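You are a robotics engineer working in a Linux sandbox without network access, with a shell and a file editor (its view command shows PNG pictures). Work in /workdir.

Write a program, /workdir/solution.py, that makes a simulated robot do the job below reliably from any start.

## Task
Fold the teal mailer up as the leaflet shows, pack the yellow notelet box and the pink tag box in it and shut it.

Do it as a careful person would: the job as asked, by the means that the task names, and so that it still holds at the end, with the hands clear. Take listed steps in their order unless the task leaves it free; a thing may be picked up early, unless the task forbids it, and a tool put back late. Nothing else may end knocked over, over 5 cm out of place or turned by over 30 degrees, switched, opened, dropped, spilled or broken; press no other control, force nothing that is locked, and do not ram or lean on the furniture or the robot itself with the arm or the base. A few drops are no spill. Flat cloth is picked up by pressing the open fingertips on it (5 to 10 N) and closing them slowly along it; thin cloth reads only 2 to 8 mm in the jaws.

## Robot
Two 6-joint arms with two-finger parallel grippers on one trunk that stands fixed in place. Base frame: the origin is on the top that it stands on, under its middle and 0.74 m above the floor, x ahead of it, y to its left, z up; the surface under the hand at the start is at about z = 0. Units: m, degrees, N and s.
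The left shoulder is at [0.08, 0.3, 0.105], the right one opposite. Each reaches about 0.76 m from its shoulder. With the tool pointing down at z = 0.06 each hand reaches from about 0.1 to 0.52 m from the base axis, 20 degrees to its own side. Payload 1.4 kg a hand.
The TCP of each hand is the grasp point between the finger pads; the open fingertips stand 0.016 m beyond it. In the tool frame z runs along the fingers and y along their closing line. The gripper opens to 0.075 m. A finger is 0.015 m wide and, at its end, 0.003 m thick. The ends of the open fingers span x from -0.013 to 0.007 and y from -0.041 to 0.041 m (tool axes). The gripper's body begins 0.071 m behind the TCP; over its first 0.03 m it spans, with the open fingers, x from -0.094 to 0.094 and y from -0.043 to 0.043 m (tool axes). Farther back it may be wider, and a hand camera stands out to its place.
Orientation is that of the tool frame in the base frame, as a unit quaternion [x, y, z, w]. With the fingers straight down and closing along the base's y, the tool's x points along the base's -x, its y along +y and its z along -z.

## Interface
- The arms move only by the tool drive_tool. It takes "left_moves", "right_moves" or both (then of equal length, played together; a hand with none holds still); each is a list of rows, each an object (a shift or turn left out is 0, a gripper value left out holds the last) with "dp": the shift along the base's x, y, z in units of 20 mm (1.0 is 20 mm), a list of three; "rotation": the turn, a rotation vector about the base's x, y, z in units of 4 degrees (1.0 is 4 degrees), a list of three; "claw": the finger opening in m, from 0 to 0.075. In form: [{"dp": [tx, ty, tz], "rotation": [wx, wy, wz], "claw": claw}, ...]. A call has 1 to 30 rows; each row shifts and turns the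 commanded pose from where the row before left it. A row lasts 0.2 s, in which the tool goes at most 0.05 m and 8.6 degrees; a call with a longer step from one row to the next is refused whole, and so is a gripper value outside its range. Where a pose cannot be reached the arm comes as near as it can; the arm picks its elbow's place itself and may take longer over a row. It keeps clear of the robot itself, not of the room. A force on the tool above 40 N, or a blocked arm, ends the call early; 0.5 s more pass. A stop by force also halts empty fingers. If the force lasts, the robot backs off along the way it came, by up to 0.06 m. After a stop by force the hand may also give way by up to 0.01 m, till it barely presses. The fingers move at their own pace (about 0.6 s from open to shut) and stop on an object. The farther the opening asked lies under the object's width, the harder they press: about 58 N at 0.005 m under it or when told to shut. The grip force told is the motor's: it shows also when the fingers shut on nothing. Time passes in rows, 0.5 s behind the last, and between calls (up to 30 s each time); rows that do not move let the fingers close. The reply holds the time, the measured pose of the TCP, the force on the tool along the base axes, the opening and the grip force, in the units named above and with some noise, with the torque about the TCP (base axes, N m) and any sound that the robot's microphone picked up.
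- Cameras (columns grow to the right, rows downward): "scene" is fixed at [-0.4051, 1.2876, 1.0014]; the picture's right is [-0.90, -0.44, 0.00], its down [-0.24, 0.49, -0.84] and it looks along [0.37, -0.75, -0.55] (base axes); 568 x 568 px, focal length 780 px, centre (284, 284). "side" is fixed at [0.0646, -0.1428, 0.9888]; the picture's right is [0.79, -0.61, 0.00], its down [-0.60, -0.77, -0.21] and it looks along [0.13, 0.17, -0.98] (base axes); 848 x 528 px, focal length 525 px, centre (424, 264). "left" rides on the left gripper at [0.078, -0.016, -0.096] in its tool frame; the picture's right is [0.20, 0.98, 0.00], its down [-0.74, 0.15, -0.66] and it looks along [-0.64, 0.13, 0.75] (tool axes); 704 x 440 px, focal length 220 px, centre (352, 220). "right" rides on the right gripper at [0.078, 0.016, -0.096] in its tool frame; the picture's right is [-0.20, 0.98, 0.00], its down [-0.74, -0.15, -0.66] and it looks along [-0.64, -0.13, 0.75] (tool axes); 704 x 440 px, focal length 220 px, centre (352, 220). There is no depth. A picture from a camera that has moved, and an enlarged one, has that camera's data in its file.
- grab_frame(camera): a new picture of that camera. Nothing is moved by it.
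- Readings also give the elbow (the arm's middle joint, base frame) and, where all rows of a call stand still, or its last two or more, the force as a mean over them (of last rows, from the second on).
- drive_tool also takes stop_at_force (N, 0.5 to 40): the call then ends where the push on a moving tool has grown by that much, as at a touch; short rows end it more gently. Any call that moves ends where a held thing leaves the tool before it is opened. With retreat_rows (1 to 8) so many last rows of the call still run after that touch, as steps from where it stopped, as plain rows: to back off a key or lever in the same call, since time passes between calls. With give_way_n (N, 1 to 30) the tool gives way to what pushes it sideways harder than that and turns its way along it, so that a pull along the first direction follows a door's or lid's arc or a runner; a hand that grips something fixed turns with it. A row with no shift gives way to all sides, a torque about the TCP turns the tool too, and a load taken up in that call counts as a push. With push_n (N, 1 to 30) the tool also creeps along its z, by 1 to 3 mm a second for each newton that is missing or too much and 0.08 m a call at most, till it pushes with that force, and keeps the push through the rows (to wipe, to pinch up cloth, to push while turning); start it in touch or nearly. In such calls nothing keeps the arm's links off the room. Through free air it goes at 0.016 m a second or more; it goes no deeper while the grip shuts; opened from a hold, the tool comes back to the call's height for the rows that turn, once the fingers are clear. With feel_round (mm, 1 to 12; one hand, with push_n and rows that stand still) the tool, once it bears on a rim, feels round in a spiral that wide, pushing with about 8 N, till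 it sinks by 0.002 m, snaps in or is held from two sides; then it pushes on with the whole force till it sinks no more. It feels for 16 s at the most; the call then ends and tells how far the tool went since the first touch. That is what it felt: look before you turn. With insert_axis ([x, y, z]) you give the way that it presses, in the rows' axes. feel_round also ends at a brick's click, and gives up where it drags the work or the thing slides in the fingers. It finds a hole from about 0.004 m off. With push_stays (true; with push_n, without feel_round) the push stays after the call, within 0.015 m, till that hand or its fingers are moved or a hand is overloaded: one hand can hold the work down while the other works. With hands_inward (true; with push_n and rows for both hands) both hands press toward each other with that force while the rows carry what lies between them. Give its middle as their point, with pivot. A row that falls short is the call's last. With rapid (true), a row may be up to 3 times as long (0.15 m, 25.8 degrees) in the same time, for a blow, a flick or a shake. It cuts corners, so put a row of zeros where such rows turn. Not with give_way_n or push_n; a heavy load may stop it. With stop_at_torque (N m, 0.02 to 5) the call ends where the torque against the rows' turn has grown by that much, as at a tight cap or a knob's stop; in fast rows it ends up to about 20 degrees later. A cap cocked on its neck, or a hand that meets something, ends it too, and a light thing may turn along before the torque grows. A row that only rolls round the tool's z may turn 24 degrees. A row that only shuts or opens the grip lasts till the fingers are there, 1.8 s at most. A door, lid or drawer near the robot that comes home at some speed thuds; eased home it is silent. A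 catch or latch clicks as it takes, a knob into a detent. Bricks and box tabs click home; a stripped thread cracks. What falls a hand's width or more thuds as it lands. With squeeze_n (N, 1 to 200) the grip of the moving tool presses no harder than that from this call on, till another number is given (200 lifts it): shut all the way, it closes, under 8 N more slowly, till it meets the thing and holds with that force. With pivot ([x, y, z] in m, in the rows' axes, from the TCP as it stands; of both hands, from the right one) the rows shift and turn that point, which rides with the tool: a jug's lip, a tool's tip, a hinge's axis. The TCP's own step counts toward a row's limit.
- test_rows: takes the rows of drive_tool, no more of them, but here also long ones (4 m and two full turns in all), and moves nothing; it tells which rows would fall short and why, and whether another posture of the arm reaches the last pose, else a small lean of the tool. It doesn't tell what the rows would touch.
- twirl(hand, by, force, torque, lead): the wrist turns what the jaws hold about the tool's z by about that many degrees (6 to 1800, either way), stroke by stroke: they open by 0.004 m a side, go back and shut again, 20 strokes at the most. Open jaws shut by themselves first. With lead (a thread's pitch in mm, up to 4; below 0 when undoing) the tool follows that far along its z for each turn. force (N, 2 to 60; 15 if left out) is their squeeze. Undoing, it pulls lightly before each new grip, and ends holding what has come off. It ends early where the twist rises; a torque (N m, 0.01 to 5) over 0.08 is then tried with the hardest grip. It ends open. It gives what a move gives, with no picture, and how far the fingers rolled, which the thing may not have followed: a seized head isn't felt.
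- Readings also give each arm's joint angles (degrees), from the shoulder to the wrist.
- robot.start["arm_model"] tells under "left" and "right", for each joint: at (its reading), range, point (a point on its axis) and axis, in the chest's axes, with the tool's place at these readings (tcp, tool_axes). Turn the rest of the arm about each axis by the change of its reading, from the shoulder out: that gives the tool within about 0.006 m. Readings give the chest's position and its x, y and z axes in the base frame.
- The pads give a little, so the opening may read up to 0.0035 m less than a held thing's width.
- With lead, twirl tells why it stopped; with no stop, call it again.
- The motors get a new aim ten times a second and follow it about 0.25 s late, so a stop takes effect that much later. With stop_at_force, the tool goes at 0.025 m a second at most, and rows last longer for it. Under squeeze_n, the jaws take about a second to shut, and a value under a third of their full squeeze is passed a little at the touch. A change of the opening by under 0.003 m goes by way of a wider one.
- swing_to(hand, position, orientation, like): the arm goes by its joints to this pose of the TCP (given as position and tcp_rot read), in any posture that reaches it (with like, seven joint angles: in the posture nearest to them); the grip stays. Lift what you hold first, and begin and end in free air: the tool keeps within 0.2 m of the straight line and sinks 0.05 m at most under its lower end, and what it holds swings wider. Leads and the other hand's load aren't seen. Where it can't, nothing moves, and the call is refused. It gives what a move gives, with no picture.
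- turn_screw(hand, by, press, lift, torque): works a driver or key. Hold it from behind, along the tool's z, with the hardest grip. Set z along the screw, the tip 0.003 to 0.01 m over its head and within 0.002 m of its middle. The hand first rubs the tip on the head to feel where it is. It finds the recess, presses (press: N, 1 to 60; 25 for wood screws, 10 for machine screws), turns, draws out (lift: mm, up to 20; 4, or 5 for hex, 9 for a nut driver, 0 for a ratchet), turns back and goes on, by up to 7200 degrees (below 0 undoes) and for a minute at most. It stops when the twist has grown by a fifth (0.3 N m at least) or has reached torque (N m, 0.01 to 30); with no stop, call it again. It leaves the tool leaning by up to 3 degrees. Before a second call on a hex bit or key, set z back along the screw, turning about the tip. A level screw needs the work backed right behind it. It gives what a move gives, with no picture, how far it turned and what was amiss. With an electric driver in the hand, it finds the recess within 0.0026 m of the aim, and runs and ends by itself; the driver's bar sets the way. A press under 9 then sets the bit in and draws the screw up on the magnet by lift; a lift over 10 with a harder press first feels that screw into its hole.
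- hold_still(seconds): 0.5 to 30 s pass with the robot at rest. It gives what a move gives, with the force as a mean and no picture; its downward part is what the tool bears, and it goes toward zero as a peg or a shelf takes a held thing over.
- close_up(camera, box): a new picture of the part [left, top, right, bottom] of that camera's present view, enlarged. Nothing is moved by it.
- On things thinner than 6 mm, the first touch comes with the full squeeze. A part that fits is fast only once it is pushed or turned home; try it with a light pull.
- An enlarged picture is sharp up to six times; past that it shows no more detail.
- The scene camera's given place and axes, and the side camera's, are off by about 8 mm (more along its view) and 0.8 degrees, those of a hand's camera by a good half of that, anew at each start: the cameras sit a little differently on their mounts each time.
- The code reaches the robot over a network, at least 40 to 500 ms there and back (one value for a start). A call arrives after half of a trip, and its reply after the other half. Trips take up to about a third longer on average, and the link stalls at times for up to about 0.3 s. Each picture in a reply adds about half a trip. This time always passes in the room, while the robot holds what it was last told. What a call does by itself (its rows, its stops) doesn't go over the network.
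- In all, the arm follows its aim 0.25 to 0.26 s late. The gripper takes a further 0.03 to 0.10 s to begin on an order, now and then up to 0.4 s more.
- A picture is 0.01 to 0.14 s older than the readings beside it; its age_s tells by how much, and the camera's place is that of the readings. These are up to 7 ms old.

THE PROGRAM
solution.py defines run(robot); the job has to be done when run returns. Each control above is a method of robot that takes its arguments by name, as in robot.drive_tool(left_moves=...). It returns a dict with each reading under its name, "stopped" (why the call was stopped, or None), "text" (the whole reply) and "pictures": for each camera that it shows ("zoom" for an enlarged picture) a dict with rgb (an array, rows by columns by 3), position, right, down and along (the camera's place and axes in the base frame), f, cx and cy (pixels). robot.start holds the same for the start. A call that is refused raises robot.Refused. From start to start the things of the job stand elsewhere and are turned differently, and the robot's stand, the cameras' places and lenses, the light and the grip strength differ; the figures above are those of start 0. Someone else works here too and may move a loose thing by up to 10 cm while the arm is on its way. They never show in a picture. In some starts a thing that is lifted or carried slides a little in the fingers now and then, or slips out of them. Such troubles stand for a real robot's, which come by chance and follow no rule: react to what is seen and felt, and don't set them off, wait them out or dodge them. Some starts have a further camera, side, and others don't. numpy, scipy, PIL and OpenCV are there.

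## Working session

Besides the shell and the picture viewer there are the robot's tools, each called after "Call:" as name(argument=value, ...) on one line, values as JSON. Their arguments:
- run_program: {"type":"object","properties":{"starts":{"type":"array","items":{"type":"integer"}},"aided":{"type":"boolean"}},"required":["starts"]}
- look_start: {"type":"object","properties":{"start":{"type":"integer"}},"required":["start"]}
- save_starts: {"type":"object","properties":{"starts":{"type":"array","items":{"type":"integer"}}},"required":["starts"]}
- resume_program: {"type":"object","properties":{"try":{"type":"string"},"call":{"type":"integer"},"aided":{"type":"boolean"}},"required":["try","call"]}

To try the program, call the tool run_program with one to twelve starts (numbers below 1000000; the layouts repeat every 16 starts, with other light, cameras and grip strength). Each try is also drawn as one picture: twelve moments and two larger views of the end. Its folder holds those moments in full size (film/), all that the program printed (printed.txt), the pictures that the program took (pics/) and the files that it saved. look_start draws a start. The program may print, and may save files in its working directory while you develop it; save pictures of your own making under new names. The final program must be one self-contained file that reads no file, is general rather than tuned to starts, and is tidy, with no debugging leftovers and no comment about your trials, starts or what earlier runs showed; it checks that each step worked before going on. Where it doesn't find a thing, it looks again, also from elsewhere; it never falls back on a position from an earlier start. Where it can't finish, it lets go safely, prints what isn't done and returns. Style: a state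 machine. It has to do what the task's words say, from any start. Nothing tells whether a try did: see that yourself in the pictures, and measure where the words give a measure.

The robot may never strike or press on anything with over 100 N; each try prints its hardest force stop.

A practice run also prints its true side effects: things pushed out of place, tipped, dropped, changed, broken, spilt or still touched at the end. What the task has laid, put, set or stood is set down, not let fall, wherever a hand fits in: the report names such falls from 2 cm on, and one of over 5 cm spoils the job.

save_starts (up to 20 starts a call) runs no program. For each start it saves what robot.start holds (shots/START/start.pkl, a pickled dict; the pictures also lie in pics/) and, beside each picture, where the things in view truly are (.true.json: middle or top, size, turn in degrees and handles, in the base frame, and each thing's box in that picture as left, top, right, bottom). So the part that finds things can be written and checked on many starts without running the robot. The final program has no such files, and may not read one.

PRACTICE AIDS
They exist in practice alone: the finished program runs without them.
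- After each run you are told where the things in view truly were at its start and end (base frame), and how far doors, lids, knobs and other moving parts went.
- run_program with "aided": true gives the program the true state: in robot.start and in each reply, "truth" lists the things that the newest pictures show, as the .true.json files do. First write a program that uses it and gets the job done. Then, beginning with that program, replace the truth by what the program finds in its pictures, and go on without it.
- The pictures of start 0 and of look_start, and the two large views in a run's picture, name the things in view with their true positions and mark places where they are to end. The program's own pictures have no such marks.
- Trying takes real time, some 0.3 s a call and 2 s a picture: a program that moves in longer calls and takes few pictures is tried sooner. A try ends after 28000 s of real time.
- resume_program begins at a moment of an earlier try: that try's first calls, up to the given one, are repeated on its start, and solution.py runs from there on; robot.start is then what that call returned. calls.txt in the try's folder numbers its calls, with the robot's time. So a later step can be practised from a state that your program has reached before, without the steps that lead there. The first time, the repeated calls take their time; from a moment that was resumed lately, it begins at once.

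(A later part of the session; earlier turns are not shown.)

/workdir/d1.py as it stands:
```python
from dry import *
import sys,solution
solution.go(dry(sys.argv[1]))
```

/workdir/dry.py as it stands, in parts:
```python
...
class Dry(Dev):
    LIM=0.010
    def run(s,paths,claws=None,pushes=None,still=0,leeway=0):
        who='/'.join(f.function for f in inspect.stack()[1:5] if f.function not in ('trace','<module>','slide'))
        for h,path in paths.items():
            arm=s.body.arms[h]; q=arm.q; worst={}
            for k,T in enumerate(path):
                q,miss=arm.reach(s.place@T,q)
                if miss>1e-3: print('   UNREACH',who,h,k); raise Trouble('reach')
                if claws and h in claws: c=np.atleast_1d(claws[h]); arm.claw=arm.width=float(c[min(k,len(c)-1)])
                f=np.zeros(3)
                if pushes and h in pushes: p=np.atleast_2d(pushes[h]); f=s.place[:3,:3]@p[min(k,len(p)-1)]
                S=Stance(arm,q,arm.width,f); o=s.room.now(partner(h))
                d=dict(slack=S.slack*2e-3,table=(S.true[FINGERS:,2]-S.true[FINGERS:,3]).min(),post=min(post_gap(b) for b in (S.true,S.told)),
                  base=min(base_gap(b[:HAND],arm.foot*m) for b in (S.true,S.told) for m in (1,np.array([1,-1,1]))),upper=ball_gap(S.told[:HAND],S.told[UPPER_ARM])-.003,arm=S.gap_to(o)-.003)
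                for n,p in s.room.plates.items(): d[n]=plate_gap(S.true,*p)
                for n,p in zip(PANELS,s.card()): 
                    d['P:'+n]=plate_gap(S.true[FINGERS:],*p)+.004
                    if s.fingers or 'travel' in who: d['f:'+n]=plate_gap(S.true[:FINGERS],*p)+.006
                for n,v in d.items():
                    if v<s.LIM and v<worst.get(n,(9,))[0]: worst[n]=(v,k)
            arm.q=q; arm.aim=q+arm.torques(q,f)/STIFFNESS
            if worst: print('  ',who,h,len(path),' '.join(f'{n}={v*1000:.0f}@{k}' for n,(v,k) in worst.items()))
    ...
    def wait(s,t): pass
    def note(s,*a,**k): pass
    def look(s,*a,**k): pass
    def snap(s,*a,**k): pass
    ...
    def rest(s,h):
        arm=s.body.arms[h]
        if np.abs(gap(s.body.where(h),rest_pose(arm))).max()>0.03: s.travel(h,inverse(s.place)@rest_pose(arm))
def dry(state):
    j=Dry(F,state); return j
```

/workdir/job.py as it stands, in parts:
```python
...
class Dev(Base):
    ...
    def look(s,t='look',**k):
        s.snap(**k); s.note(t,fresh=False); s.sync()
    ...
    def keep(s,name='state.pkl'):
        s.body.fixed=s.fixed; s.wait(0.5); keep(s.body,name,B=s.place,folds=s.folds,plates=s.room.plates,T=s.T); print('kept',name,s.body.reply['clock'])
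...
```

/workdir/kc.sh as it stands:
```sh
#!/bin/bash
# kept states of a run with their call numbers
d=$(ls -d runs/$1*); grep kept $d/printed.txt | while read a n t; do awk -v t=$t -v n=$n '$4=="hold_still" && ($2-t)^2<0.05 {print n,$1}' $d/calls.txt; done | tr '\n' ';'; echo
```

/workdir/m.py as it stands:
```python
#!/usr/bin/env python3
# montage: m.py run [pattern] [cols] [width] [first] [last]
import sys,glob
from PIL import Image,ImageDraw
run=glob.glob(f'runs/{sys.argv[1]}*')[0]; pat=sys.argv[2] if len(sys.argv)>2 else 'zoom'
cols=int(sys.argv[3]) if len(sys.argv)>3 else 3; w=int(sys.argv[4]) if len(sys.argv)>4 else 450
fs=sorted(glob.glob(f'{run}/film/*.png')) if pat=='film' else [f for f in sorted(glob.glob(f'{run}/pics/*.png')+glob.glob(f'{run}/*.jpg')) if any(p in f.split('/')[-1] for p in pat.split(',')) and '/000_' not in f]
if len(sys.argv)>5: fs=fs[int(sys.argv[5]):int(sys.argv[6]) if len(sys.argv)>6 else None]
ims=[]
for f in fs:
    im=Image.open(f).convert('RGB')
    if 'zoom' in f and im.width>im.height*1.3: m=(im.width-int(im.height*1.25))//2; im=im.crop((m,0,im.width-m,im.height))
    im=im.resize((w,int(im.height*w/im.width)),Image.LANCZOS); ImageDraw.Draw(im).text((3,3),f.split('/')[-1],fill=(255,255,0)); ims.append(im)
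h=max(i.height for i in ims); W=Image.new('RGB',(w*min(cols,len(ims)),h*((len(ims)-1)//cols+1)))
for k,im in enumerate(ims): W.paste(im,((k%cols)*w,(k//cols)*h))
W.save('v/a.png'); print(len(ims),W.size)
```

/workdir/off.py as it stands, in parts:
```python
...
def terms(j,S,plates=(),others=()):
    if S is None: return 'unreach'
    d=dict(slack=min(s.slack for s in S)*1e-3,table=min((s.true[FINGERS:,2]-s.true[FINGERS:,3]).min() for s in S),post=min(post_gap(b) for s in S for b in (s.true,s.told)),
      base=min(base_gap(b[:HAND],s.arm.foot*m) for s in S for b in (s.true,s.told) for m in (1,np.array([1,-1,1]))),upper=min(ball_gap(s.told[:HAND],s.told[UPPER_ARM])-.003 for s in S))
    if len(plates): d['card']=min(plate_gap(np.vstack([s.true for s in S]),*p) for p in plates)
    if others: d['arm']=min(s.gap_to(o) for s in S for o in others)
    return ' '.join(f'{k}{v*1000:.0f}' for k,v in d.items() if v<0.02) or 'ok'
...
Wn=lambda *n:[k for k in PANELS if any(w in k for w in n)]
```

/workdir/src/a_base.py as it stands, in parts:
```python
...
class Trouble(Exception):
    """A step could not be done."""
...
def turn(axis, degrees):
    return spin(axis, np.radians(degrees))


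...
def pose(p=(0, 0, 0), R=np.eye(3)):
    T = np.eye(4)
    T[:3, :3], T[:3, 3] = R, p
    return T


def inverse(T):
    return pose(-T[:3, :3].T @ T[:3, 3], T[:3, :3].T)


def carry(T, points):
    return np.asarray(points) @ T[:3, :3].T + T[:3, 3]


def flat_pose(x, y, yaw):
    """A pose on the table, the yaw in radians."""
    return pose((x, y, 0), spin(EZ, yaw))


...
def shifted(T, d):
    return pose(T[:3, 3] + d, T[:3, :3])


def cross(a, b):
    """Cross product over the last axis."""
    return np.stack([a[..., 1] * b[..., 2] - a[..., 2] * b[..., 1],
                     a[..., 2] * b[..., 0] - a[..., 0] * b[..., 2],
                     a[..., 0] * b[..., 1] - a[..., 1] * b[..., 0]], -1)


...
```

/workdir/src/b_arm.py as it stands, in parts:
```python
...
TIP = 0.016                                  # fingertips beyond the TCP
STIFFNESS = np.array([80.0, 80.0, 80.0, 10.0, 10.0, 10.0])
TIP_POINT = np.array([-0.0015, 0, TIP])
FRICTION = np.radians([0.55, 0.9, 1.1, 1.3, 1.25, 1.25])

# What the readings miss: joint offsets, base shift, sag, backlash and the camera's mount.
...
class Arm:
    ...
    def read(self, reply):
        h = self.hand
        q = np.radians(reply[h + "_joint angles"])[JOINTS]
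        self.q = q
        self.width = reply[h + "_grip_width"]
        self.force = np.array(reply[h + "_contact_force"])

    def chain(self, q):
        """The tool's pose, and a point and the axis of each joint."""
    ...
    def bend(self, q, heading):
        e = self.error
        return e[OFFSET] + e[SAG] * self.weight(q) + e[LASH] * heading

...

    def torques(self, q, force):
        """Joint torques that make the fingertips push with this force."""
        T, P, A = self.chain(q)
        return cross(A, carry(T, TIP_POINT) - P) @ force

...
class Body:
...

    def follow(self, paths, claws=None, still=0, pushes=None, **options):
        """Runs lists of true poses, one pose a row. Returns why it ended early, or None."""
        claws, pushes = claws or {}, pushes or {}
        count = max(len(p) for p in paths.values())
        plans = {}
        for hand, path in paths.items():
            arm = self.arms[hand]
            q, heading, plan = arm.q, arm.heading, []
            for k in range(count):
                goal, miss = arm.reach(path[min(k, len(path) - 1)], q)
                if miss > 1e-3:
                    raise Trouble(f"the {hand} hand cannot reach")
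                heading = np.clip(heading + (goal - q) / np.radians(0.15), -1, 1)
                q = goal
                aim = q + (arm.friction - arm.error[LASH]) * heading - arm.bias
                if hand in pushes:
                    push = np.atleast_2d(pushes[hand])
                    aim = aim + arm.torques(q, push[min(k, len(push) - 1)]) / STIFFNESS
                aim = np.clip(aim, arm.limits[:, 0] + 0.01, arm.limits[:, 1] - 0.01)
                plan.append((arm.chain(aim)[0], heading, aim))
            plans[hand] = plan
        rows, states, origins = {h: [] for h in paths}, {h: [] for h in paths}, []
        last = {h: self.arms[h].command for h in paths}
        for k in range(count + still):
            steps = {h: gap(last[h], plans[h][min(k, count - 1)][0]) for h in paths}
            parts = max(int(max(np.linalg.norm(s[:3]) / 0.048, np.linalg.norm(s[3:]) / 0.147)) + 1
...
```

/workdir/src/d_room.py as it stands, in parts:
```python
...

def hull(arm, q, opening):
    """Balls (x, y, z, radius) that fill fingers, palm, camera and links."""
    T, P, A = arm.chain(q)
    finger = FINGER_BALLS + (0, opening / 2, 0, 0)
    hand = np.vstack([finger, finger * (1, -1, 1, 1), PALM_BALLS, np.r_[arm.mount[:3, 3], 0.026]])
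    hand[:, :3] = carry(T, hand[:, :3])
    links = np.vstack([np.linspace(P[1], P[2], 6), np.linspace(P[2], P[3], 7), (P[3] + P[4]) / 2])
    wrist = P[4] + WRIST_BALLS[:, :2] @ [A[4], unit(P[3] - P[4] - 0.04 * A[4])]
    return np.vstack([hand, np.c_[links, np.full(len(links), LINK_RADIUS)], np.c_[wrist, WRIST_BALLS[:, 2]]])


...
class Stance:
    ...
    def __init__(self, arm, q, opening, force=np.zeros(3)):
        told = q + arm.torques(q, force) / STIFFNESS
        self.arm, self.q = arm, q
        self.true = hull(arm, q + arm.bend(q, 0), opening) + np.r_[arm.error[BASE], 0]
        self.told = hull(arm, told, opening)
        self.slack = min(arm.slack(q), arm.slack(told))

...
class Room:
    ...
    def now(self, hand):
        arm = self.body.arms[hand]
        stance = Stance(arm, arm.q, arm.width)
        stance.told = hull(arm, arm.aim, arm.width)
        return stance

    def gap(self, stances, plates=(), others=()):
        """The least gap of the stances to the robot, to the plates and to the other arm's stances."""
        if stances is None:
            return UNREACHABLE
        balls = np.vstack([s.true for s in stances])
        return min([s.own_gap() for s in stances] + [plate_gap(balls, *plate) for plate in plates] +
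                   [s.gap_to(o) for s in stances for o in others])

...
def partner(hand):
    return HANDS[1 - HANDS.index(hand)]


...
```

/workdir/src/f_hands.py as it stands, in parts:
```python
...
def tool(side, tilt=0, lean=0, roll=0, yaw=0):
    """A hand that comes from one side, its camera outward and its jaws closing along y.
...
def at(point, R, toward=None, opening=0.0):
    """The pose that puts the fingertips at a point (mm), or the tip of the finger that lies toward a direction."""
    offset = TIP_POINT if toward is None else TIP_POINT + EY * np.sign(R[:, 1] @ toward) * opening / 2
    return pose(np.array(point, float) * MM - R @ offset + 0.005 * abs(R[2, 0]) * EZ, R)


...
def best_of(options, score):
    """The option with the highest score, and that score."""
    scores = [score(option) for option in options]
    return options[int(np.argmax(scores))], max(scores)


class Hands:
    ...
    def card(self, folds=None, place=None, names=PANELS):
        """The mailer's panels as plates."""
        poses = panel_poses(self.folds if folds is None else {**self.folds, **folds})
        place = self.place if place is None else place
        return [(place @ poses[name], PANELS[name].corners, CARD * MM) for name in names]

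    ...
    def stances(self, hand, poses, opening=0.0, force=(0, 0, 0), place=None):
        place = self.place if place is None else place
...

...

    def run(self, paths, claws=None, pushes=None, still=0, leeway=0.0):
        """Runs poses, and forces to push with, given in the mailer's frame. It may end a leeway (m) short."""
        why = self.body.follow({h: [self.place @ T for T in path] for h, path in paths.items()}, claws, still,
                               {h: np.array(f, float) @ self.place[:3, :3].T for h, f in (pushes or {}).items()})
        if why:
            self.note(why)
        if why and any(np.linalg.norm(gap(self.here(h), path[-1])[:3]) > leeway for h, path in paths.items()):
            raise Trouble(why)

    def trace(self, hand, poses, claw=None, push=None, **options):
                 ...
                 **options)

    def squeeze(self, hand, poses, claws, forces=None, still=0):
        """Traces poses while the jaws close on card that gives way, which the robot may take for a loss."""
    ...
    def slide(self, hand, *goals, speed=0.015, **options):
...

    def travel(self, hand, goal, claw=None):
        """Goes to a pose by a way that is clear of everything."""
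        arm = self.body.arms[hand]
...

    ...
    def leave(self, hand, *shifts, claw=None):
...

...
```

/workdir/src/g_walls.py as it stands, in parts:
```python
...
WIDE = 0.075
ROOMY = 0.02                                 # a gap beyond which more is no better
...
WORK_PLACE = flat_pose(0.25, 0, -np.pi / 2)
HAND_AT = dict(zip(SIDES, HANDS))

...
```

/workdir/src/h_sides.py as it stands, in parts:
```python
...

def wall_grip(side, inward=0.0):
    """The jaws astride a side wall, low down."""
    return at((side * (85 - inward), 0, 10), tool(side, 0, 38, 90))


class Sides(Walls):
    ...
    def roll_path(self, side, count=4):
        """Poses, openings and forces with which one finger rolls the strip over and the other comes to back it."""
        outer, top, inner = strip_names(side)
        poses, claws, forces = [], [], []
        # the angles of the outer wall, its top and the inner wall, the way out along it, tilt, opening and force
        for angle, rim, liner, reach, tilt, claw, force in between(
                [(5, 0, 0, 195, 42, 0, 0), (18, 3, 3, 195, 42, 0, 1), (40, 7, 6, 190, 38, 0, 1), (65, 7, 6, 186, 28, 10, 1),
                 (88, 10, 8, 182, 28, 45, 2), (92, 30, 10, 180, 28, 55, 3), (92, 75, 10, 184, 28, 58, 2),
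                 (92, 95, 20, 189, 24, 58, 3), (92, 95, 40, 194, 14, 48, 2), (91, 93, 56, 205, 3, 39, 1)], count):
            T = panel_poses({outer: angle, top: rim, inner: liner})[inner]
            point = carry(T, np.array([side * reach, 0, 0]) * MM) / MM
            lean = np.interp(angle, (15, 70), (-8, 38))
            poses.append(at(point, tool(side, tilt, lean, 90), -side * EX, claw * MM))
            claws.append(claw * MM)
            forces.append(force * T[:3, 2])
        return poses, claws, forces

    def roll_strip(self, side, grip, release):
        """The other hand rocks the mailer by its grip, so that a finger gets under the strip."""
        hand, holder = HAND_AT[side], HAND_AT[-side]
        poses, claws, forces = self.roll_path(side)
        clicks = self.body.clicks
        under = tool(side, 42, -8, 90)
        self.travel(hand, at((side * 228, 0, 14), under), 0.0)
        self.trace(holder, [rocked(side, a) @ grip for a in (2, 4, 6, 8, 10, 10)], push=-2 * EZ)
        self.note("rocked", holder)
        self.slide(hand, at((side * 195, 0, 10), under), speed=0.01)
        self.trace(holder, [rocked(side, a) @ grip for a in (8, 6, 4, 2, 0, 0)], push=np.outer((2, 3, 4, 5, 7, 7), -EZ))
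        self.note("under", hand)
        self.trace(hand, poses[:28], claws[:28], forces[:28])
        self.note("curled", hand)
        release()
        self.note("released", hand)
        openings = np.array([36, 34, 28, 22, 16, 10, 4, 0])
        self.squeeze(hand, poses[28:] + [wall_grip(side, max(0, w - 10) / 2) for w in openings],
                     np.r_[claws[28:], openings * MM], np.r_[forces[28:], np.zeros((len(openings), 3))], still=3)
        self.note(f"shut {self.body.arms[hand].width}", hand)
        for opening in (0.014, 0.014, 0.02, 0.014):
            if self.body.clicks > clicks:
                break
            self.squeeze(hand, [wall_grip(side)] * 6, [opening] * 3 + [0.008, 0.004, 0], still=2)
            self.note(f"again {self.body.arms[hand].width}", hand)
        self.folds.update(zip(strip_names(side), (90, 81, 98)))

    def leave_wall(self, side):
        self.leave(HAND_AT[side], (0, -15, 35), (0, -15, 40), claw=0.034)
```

Call:
resume_program(try="050_start6", call=133, aided=true)

```text
start 6: the program ran to its end; ended at 460 s after 38 calls; force stops 0; side effects: order box left side is still touched; order box left inner is still touched; picture: runs/054_start6/film.png
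truly, at the start (base frame, m): teal mailer middle [0.148, 0.029, 0.002], turned -102.0 degrees; yellow notelet box middle [0.258, 0.342, 0.009], turned -118.0 degrees; teal mailer inside top [0.152, 0.028, 0.003], turned -102.0 degrees; pink tag box middle [0.237, -0.314, 0.009], turned 84.0 degrees; teal mailer left lid wing middle [0.335, 0.09, 0.002], turned to 0.0 degrees (shut 90.0, open 0.0); teal mailer right lid wing middle [0.295, -0.102, 0.002], turned to 0.0 degrees (shut 90.0, open 0.0); teal mailer left back ear middle [0.253, 0.119, 0.002], turned to 0.0 degrees (shut 90.0, open 0.0); teal mailer left inner wall middle [0.185, 0.206, 0.002], turned to 0.0 degrees (shut 90.0, open 0.0); teal mailer left wall top middle [0.179, 0.175, 0.002], turned to 0.0 degrees (shut 90.0, open 0.0); teal mailer left outer wall middle [0.172, 0.144, 0.002], turned to -0.0 degrees (shut 90.0, open 0.0); teal mailer tuck flap middle [0.393, -0.022, 0.002], turned to -0.0 degrees (shut 90.0, open 0.0); teal mailer right back ear middle [0.208, -0.096, 0.002], turned to 0.0 degrees (shut 90.0, open 0.0); mailer leaflet middle [0.556, 0.011, 0.133], turned -80.0 degrees; teal mailer lid middle [0.314, -0.006, 0.002], turned to -0.0 degrees (shut 90.0, open 0.0); teal mailer right inner wall middle [0.111, -0.149, 0.002], turned to 0.0 degrees (shut 90.0, open 0.0); teal mailer back wall middle [0.232, 0.011, 0.002], turned to -0.0 degrees (shut 90.0, open 0.0)
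truly, at the end (base frame, m): teal mailer middle [0.244, 0.243, 0.12], turned -106.0 degrees; yellow notelet box middle [0.258, 0.342, 0.009], turned -118.0 degrees; teal mailer inside top [0.249, 0.242, 0.12], turned -106.0 degrees; pink tag box middle [0.237, -0.314, 0.009], turned 84.0 degrees; teal mailer left front ear middle [0.247, 0.299, 0.198], turned to 89.4 degrees (shut 90.0, open 0.0); teal mailer left outer wall middle [0.278, 0.303, 0.185], turned to 87.7 degrees (shut 90.0, open 0.0); teal mailer left inner wall middle [0.276, 0.281, 0.182], turned to 90.3 degrees (shut 90.0, open 0.0); teal mailer left wall top middle [0.289, 0.285, 0.208], turned to 59.1 degrees (shut 90.0, open 0.0); teal mailer left back ear middle [0.309, 0.298, 0.168], turned to 89.0 degrees (shut 90.0, open 0.0); teal mailer front wall middle [0.203, 0.228, 0.168], turned to 86.1 degrees (shut 90.0, open 0.0); teal mailer back wall middle [0.309, 0.227, 0.115], turned to 82.2 degrees (shut 90.0, open 0.0); teal mailer left lid wing middle [0.376, 0.265, 0.22], turned to 0.1 degrees (shut 90.0, open 0.0); teal mailer lid middle [0.351, 0.182, 0.172], turned to -0.4 degrees (shut 90.0, open 0.0); teal mailer right front ear middle [0.204, 0.156, 0.117], turned to 89.4 degrees (shut 90.0, open 0.0); teal mailer right back ear middle [0.266, 0.153, 0.086], turned to 86.3 degrees (shut 90.0, open 0.0); teal mailer right inner wall middle [0.243, 0.131, 0.119], turned to 62.5 degrees (shut 90.0, open 0.0)
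truly, parts that move: teal mailer left lid wing turns from 90 (shut) to 0 (open) degrees: 0 at the start, 0 to 0.1 on the way, 0.1 at the end; teal mailer right lid wing turns from 90 (shut) to 0 (open) degrees: 0 at the start, -1.3 to 0 on the way, -1.3 at the end; teal mailer left back ear turns from 90 (shut) to 0 (open) degrees: 0 at the start, 0 to 94.8 on the way, 89 at the end; teal mailer left inner wall turns from 90 (shut) to 0 (open) degrees: 0 at the start, 0 to 111.9 on the way, 90.3 at the end; teal mailer left wall top turns from 90 (shut) to 0 (open) degrees: 0 at the start, 0 to 83.3 on the way, 59.1 at the end; teal mailer left outer wall turns from 90 (shut) to 0 (open) degrees: -0 at the start, -0 to 90.4 on the way, 87.7 at the end; teal mailer tuck flap turns from 90 (shut) to 0 (open) degrees: -0 at the start, -0 to -0 on the way, -0 at the end; teal mailer right back ear turns from 90 (shut) to 0 (open) degrees: 0 at the start, 0 to 96.4 on the way, 86.3 at the end
368s look | lbe91 rbe96 lfe94 rfe92 B 0,0,0
376s grip 0.0019 | lbe90 bw40 fw88 B 3,0,0 [-88  59  45] [ 0 -3  0]
381s held | lbe86 rbe96 lfe94 bw86 fw88 rfe92 B 4,1,1
385s rocked | low10 bw87 B 1,6,1 tilt9 [-96  31  31] [1 0 4]
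388s under | lbe88 riw5 rwtt6 row10 B 2,6,1 [194   0   7] [ 2  3 -1]
395s curled | lbe94 rbe94 riw26 rwtt99 row90 rfe93 B -6,-3,-6 [75  5 32] [1 0 4]
400s released | rbe93 riw28 bw86 rfe92 B -6,-3,-6 [76  5 30] [0 0 4]
406s shut 0.0085 | rbe90 riw107 lfe93 rwtt73 bw83 rfe90 B -11,-11,2 tilt2 [75  4 17] [-2  1  3]
408s again 0.0089 | riw110 rwtt70 bw82 fw87 B 3,-12,1 [88 -2  6] [-1 -2  2]
411s again 0.0088 |  B -0,-12,1 [85  1 14] [0 1 0]
414s again 0.0089 |  B 3,-11,1 [88 -3  9] [ 2 -1  0]
417s again 0.0089 | riw111 rwtt69 B -1,-10,1 [84  1 10] [ 1 -1  0]
417s one | lbe94 rbe90 riw111 lfe93 rwtt69 row90 bw82 fw87 rfe90 B -1,-10,1
422s rocked |  B 2,-0,1 tilt10 [88  9 11] [-1 -1  4]
425s under | liw6 lwtt7 low11 riw110 rwtt70 B 0,1,-0 [-194   -1    9] [-1  1  0]
432s curled | liw46 lwtt82 lbe95 low90 bw83 B 2,1,-1 [-78   5  29] [-1  1  4]
437s released | liw48 lwtt83 lbe94 riw107 B 2,1,-1 [-80   6  27] [-1 -1  3]
442s shut 0.0083 | liw112 lwtt68 lbe90 riw106 lfe90 bw82 fw86 B 10,4,-0 tilt2 [-79   4  15] [3 0 2]
445s again 0.0086 | liw111 lwtt69 B 6,4,1 tilt2 [-81   2  13] [0 1 6]
448s again 0.0085 | liw110 lwtt70 B 3,2,0 [-85   0  10] [ 0 -1  5]
450s again 0.0085 | liw111 B 0,1,1 [-88  -2   8] [-1  0  0]
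453s again 0.0086 | liw110 B 3,2,-0 [-86   0  10] [0 0 1]
453s two | liw110 lwtt70 lbe90 low90 riw106 lfe90 row90 bw82 fw86 rfe90 B 3,2,-0
458s end | liw90 lwtt59 lbe89 low88 riw106 lfe89 rwtt70 bw82 fw86 rfe90 B -249,15,-18 tilt41
kept s7.pkl 460.0
```

```bash
cd /workdir
cat > d2.py <<'E'
from dry import *
j=dry('050_start6/s4.pkl'); j.folds['back wall']=86
for x in (0.25,0.27,0.29):
  P=flat_pose(x,0,-np.pi/2)
  for lean,v,z in ((46,18,5),(48,24,8),(52,28,12),(56,34,17)):
    print(x,lean,[terms(j,j.stances(h,[at((s*85,v,z),tool(s,0,lean,90))],0.012,(0,0,-f),place=P),j.card(place=P,names=Wn('lid','back wall'))) for s,h in ((1,'right'),(-1,'left')) for f in (0,15)])
E
python3 d2.py; python3 m.py 054 zoom 2 600 2 4
```

```text
0.25 46 ['table3', 'table3', 'table3', 'table3']
0.25 48 ['table2', 'table2', 'table2', 'table2']
0.25 52 ['table-4', 'table-4', 'table-3', 'table-3']
0.25 56 ['table-8', 'table-8', 'table-8', 'table-8']
0.27 46 ['table3', 'table3', 'table3', 'table3']
0.27 48 ['table2', 'table2', 'table2', 'table2']
0.27 52 ['table-4', 'table-4', 'table-3', 'table-3']
0.27 56 ['table-8', 'table-8', 'table-8', 'table-8']
0.29 46 ['table3', 'table3', 'table3', 'table3']
0.29 48 ['table2', 'table2', 'table2', 'table2']
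0.29 52 ['table-4', 'table-4', 'table-3', 'table-3']
0.29 56 ['table-8', 'table-8', 'table-8', 'table-8']
2 (1200, 480)
```

View /workdir/v/a.png

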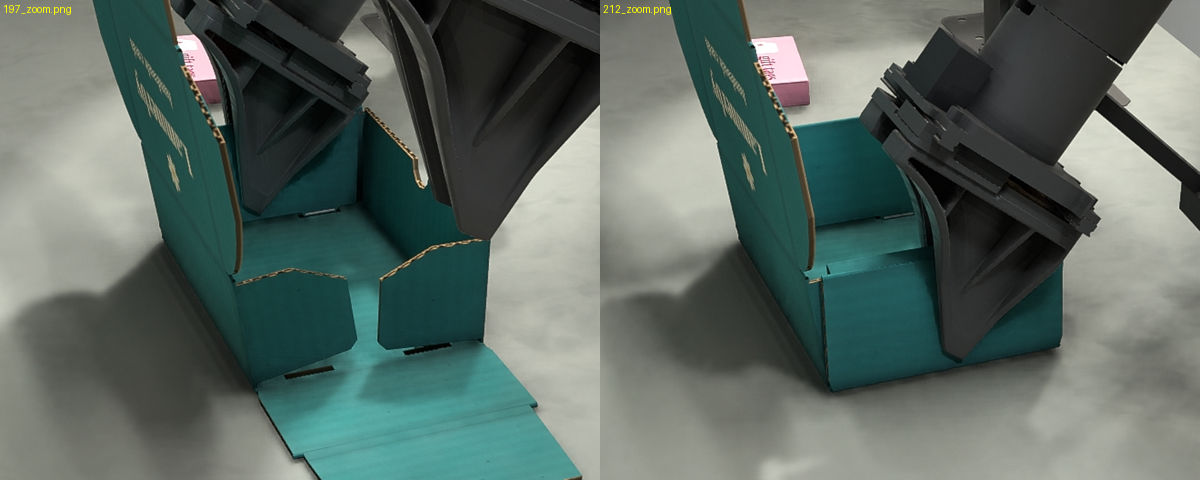

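```bash
cd /workdir && python3 - <<'E'
s=open('src/b_arm.py').read()
s=s.replace('''    def torques(self, q, force):
        """Joint torques that make the fingertips push with this force."""
        T, P, A = self.chain(q)
        return cross(A, carry(T, TIP_POINT) - P) @ force''','''    def torques(self, q, force, point=TIP_POINT):
        """Joint torques that make this point of the tool push with this force."""
        T, P, A = self.chain(q)
        return cross(A, carry(T, point) - P) @ force''')
s=s.replace("def follow(self, paths, claws=None, still=0, pushes=None, **options):","def follow(self, paths, claws=None, still=0, pushes=None, point=TIP_POINT, **options):")
s=s.replace("push[min(k, len(push) - 1)]) / STIFFNESS","push[min(k, len(push) - 1)], point) / STIFFNESS")
s=s.replace("TIP_POINT = np.array([-0.0015, 0, TIP])\n","TIP_POINT = np.array([-0.0015, 0, TIP])\nPALM_EDGE = np.array([0.006, 0, -0.071])\n")
open('src/b_arm.py','w').write(s)
s=open('src/f_hands.py').read()
s=s.replace("still=0, leeway=0.0):","still=0, leeway=0.0, point=TIP_POINT):")
s=s.replace("for h, f in (pushes or {}).items()})","for h, f in (pushes or {}).items()},\n                               point)")
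open('src/f_hands.py','w').write(s)
s=open('dry.py').read()
s=s.replace("still=0,leeway=0):","still=0,leeway=0,point=TIP_POINT):")
open('dry.py','w').write(s)
s=open('src/h_sides.py').read()
s=s.replace('''def wall_grip(side, inward=0.0):
    """The jaws astride a side wall, low down."""
    return at((side * (85 - inward), 0, 10), tool(side, 0, 38, 90))''','''def wall_grip(side, inward=0.0, z=17):
    """The jaws astride a side wall, leaning so that the palm is just over it."""
    return at((side * (85 - inward), 28, z), tool(side, 0, 51, 90))''')
s=s.replace('''            point = carry(T, np.array([side * reach, 0, 0]) * MM) / MM
            lean = np.interp(angle, (15, 70), (-8, 38))
''','''            lean = np.interp(angle, (15, 85), (-8, 50))
            point = carry(T, np.array([side * reach, np.interp(angle, (15, 85), (5, 26)), 0]) * MM) / MM
''')
s=s.replace("(91, 93, 56, 205, 3, 39, 1)","(91, 93, 56, 200, 3, 39, 1)")
s=s.replace("side * 228, 0, 14","side * 228, 5, 14").replace("side * 195, 0, 10","side * 195, 5, 10")
a=s.index("        for opening in (0.014"); b=s.index("        self.folds.update(zip(strip_names")
s=s[:a]+'''        snug = self.body.arms[hand].width + 0.0007
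        for force in (12, 18, 26):
            if self.body.clicks > clicks:
                break
            self.squeeze(hand, [wall_grip(side)] * 5, [0.013] * 2 + [snug] * 3)
            self.trace(hand, [wall_grip(side, z=z) for z in (15, 13, 11, 9, 9, 9, 9, 9)], still=2, point=PALM_EDGE,
                       push=np.outer((0.1, 0.2, 0.3, 0.4, 0.6, 0.8, 1, 1), -force * EZ))
            self.note(f"pressed {self.body.arms[hand].width}", hand)
            self.snap(0.09, (side * 0.05, 0, 0.04))
        self.squeeze(hand, [wall_grip(side, z=13)] * 4, [snug] * 3 + [0], still=2)
'''+s[b:]
s=s.replace("(0, -15, 35), (0, -15, 40), claw=0.034","(0, -20, 35), (0, -15, 35), claw=0.034")
open('src/h_sides.py','w').write(s)
E
python3 d1.py 050_start6/s4.pkl
```

```text
   squeeze/roll_strip/go right 16 table=4@10
   squeeze/roll_strip/go right 5 table=4@1
   roll_strip/go right 8 table=-4@4
   squeeze/roll_strip/go right 5 table=4@0
   roll_strip/go right 8 table=-4@4
   squeeze/roll_strip/go right 5 table=4@0
   roll_strip/go right 8 table=-4@4
   squeeze/roll_strip/go right 4 table=-0@0
   roll_strip/go right 6 table=0@0
   roll_strip/go right 6 table=-0@4
   withdraw/leave/leave_wall right 10 table=-0@0
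   squeeze/roll_strip/go left 16 table=4@13
   squeeze/roll_strip/go left 5 table=4@0
   roll_strip/go left 8 table=-4@3
   squeeze/roll_strip/go left 5 table=4@0
   roll_strip/go left 8 table=-4@3
   squeeze/roll_strip/go left 5 table=4@0
   roll_strip/go left 8 table=-4@3
   squeeze/roll_strip/go left 4 table=-0@0
   withdraw/leave/leave_wall left 10 table=-0@0
```

Call:
resume_program(try="050_start6", call=133, aided=true)

```text
start 6: the program ran to its end; ended at 466 s after 47 calls; force stops 0; side effects: none; picture: runs/055_start6/film.png
truly, at the start (base frame, m): teal mailer middle [0.148, 0.029, 0.002], turned -102.0 degrees; yellow notelet box middle [0.258, 0.342, 0.009], turned -118.0 degrees; teal mailer inside top [0.152, 0.028, 0.003], turned -102.0 degrees; pink tag box middle [0.237, -0.314, 0.009], turned 84.0 degrees; teal mailer left lid wing middle [0.335, 0.09, 0.002], turned to 0.0 degrees (shut 90.0, open 0.0); teal mailer right lid wing middle [0.295, -0.102, 0.002], turned to 0.0 degrees (shut 90.0, open 0.0); teal mailer left back ear middle [0.253, 0.119, 0.002], turned to 0.0 degrees (shut 90.0, open 0.0); teal mailer left inner wall middle [0.185, 0.206, 0.002], turned to 0.0 degrees (shut 90.0, open 0.0); teal mailer left wall top middle [0.179, 0.175, 0.002], turned to 0.0 degrees (shut 90.0, open 0.0); teal mailer left outer wall middle [0.172, 0.144, 0.002], turned to -0.0 degrees (shut 90.0, open 0.0); teal mailer tuck flap middle [0.393, -0.022, 0.002], turned to -0.0 degrees (shut 90.0, open 0.0); teal mailer right back ear middle [0.208, -0.096, 0.002], turned to 0.0 degrees (shut 90.0, open 0.0); mailer leaflet middle [0.556, 0.011, 0.133], turned -80.0 degrees; teal mailer lid middle [0.314, -0.006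, 0.002], turned to -0.0 degrees (shut 90.0, open 0.0); teal mailer right inner wall middle [0.111, -0.149, 0.002], turned to 0.0 degrees (shut 90.0, open 0.0); teal mailer back wall middle [0.232, 0.011, 0.002], turned to -0.0 degrees (shut 90.0, open 0.0)
truly, at the end (base frame, m): teal mailer middle [0.258, -0.011, 0.002], turned -88.0 degrees; yellow notelet box middle [0.258, 0.342, 0.009], turned -118.0 degrees; teal mailer inside top [0.262, -0.011, 0.003], turned -88.0 degrees; pink tag box middle [0.237, -0.314, 0.009], turned 84.0 degrees; teal mailer right lid wing middle [0.331, -0.106, 0.115], turned to -1.2 degrees (shut 90.0, open 0.0); teal mailer left lid wing middle [0.323, 0.09, 0.115], turned to 0.1 degrees (shut 90.0, open 0.0); teal mailer right wall top middle [0.262, -0.096, 0.06], turned to 88.6 degrees (shut 90.0, open 0.0); teal mailer left wall top middle [0.255, 0.074, 0.06], turned to 88.5 degrees (shut 90.0, open 0.0); teal mailer right outer wall middle [0.262, -0.099, 0.031], turned to 89.5 degrees (shut 90.0, open 0.0); teal mailer right front ear middle [0.229, -0.097, 0.03], turned to 89.5 degrees (shut 90.0, open 0.0); teal mailer right inner wall middle [0.261, -0.092, 0.031], turned to 90.7 degrees (shut 90.0, open 0.0); teal mailer right back ear middle [0.296, -0.095, 0.032], turned to 89.4 degrees (shut 90.0, open 0.0); teal mailer left outer wall middle [0.255, 0.078, 0.031], turned to 89.5 degrees (shut 90.0, open 0.0); teal mailer left back ear middle [0.29, 0.076, 0.032], turned to 89.4 degrees (shut 90.0, open 0.0); teal mailer left inner wall middle [0.255, 0.071, 0.031], turned to 90.7 degrees (shut 90.0, open 0.0); teal mailer left front ear middle [0.223, 0.073, 0.03], turned to 89.5 degrees (shut 90.0, open 0.0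)
truly, parts that move: teal mailer left lid wing turns from 90 (shut) to 0 (open) degrees: 0 at the start, 0 to 0.1 on the way, 0.1 at the end; teal mailer right lid wing turns from 90 (shut) to 0 (open) degrees: 0 at the start, -1.3 to 0 on the way, -1.2 at the end; teal mailer left back ear turns from 90 (shut) to 0 (open) degrees: 0 at the start, 0 to 91.7 on the way, 89.4 at the end; teal mailer left inner wall turns from 90 (shut) to 0 (open) degrees: 0 at the start, -0.1 to 103.5 on the way, 90.7 at the end; teal mailer left wall top turns from 90 (shut) to 0 (open) degrees: 0 at the start, 0 to 91.8 on the way, 88.5 at the end; teal mailer left outer wall turns from 90 (shut) to 0 (open) degrees: -0 at the start, -0 to 90.5 on the way, 89.5 at the end; teal mailer tuck flap turns from 90 (shut) to 0 (open) degrees: -0 at the start, -0 to -0 on the way, -0 at the end; teal mailer right back ear turns from 90 (shut) to 0 (open) degrees: 0 at the start, 0 to 96.4 on the way, 89.4 at the end
368s look | lbe91 rbe96 lfe94 rfe92 B 0,0,0
375s grip 0.0019 | lbe90 bw40 fw88 B 3,-1,0 [-87  59  46] [ 0 -2  0]
380s held | lbe86 rbe96 lfe94 bw86 fw88 rfe92 B 4,1,1
384s rocked | low10 bw87 B 1,6,1 tilt10 [-96  30  32] [ 1 -1  4]
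388s under | lbe88 riw6 rwtt6 row10 B 3,7,1 tilt1 [194   5   7] [ 2  2 -1]
394s curled | lbe90 rbe95 riw26 rwtt99 row90 rfe93 B 0,6,-1 [76 32 30] [ 0 -1  4]
400s released | rbe93 riw28 rfe92 B 0,6,-1 [77 32 29] [0 1 3]
404s shut 0.0085 | rbe90 riw111 lfe93 rwtt69 bw82 rfe90 B -10,4,2 tilt2 [76 32 22] [-2  0  2]
409s pressed 0.0091 | riw101 rwtt79 bw83 B 0,5,1 [85 27 10] [ 2 -6 20]
415s pressed 0.0095 | riw98 rwtt83 B 1,5,1 [88 24  7] [ 0 -3 23]
420s pressed 0.0096 | riw91 rwtt89 bw84 B 2,7,1 [90 23  4] [ 0 -4 29]
423s one | lbe90 rbe90 riw91 lfe93 rwtt90 row90 bw84 fw88 rfe90 B 2,7,0
428s rocked | rbe89 B 2,-1,1 tilt10 [89 20 14] [-1  0  3]
432s under | liw7 lwtt7 low11 rbe90 B 1,-0,0 [-194    5    8] [-1  1  1]
438s curled | liw39 lwtt91 lbe92 low90 B 2,1,-1 [-78  32  29] [-2  0  4]
444s released | liw41 lwtt92 lbe89 low89 rbe89 rwtt89 B 4,1,-0 [-79  32  28] [1 0 3]
    448s {'stopped in row 14 (left hand)': 'the held thing left the tool; the commanded pose is now the measured one'}
448s stopped in row 14 (left hand): the held thing left the tool; the commanded pose is now the measured one | liw104 lwtt76 lbe90 low90 rbe90 lfe90 B 9,3,0
449s shut 0.0084 | liw103 lwtt77 B 11,4,1 tilt3 [-79  32  21] [1 2 3]
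    452s {'stopped in row 5 (left hand)': 'the held thing left the tool; the commanded pose is now the measured one'}
452s stopped in row 5 (left hand): the held thing left the tool; the commanded pose is now the measured one | liw100 lwtt79 B 3,1,1
    456s {'heard': 'click, click'}
456s pressed 0.0095 | liw91 lwtt89 B 5,2,-1 [-85  29  13] [ 0 -5 22]
458s two | liw91 lwtt90 lbe89 low90 rbe90 riw91 lfe90 rwtt89 bw84 fw88 B 5,3,1 tilt1
465s end | liw91 lwtt88 lbe89 low90 rbe89 riw91 lfe90 rwtt89 row90 rfe90 B 0,0,0
kept s7.pkl 466.2
```

```bash
cd /workdir
./kc.sh 055
python3 - <<'E'
s=open('/workdir/src/d_room.py').read()
s=s.replace("def hull(arm, q, opening):","def hull(arm, q, opening, camera=0.026):").replace("np.r_[arm.mount[:3, 3], 0.026]","np.r_[arm.mount[:3, 3], camera]")
s=s.replace("hull(arm, q + arm.bend(q, 0), opening) +","hull(arm, q + arm.bend(q, 0), opening, 0.016) +")
open('/workdir/src/d_room.py','w').write(s)
s=open('/workdir/src/h_sides.py').read()
s=s.replace("for force in (12, 18, 26):","for force in (24, 27):").replace("            self.snap(0.09, (side * 0.05, 0, 0.04))\n","")
open('/workdir/src/h_sides.py','w').write(s)
E
cat > src/i_pack.py <<'E'


# ---------------------------------------------------------------- the two boxes

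BOXES = {"yellow notelet box": np.array([100, 56, 17]) * MM, "pink tag box": np.array([85, 46, 17]) * MM}
GRASP_FORCE = 25.0


def box_plate(name, T):
    size = BOXES[name]
    return T, np.array([(1, 1), (-1, 1), (-1, -1), (1, -1)]) * size[:2] / 2, size[2]


class Packing(Sides):
    """Picks the boxes up across their width and sets them down."""

    def move_plan(self, name, goals):
        """The roomiest hand, grasp and goal for taking a box from where it lies to one of the goals."""
        lies = self.room.plates[name][0]
        plates = [plate for other, plate in self.room.plates.items() if other not in BOXES] + self.card(names=TALL)
        half_turn = pose(R=turn(EZ, 180))

        def room(hand, T, opening):
            stances = self.room.stances(hand, [T, shifted(T, 0.075 * EZ)], opening)
            return self.room.gap(stances, plates, [self.room.now(partner(hand))])

        plans = []
        for hand in HANDS:
            for tilt in (10, 0, 20, 32):
                G = at((0, 0, 4), tool(1, tilt))
                start, first = best_of([lies, lies @ half_turn], lambda T: room(hand, T @ G, WIDE))
                if first > 0:
                    goal, second = best_of([T for goal in goals for T in (goal, goal @ half_turn)],
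                                           lambda T: room(hand, T @ G, BOXES[name][1] + 0.008))
                    plans.append((min(first, ROOMY) + min(second, ROOMY), min(first, second), hand, G, start, goal))
        if not plans:
            raise Trouble(f"the {name} is out of reach")
        return max(plans, key=lambda plan: plan[0])[1:]

    def move_box(self, name, goals):
        room, hand, G, start, goal = self.move_plan(name, goals)
        self.note(f"{hand} room {room * 1000:.0f} tilt {np.degrees(np.arccos(-G[2, 2])):.0f}")
        width = BOXES[name][1]
        taken, put = inverse(self.place) @ start @ G, inverse(self.place) @ goal @ G
        self.travel(hand, shifted(taken, 0.045 * EZ), WIDE)
        self.slide(hand, taken, speed=0.01, still=1)
        self.trace(hand, [taken] * 5, np.linspace(WIDE, width - 0.008, 5), still=2)
        self.note(f"grasp {self.body.arms[hand].width}", hand)
        del self.room.plates[name]
        self.slide(hand, shifted(taken, 0.085 * EZ))
        over = shifted(put, (0.09 - put[2, 3] + G[2, 3]) * EZ)
        self.travel(hand, over)
        self.note(f"over {self.body.arms[hand].width}", hand)
        self.slide(hand, shifted(put, 0.012 * EZ), speed=0.012)
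        self.trace(hand, [shifted(put, z * MM * EZ) for z in (9, 6, 3, 1, -1, -2)], still=1)
        self.note("down", hand)
        self.room.plates[name] = box_plate(name, goal)
        self.leave(hand, (0, 0, 75 - 1000 * goal[2, 3]), claw=width + 0.009)

    def pack(self, name):
        height = CARD * MM + sum(size[2] for size in list(BOXES.values())[:list(BOXES).index(name)])
        self.move_box(name, [self.place @ pose((0, 0.001, height))])
E
sed -i 's/^HAND_AT = /TALL = ("lid", "tuck flap", wing_name(-1), wing_name(1))\nHAND_AT = /' src/g_walls.py
cat > solution.py <<'E'
import sys; sys.path.insert(0,'/workdir')
from job import *
def go(j):
  j.look(half=.45)
  for n in BOXES: j.pack(n); j.look(n,half=.14)
  j.keep('s8.pkl')
def run(robot): go(Dev(robot,'055_start6/s7.pkl'))
E
cat >> d1.py <<'E'
E
sed -i 's/    def note(s,\*a,\*\*k): pass/    def note(s,*a,**k):\n        if "room" in a[0]: print(a[0])/' dry.py
python3 d1.py 055_start6/s7.pkl
```

```text
s7.pkl 180;
left room 7 tilt 10
   move_box/pack left 5 yellow notelet box=5@3
   move_box/pack/go left 5 yellow notelet box=-5@4
   travel/move_box/pack left 29 slack=6@2 f:tuck flap=5@23
   withdraw/leave/move_box left 9 yellow notelet box=0@2
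   travel/rest/leave left 16 slack=6@2 f:tuck flap=6@4
right room 14 tilt 0
   move_box/pack/go right 5 pink tag box=-5@4
   travel/move_box/pack right 36 slack=6@2 f:tuck flap=1@29
   move_box/pack/go right 6 yellow notelet box=1@5
   withdraw/leave/move_box right 8 yellow notelet box=1@0 pink tag box=0@2
   travel/rest/leave right 20 slack=6@2 f:tuck flap=2@5
```

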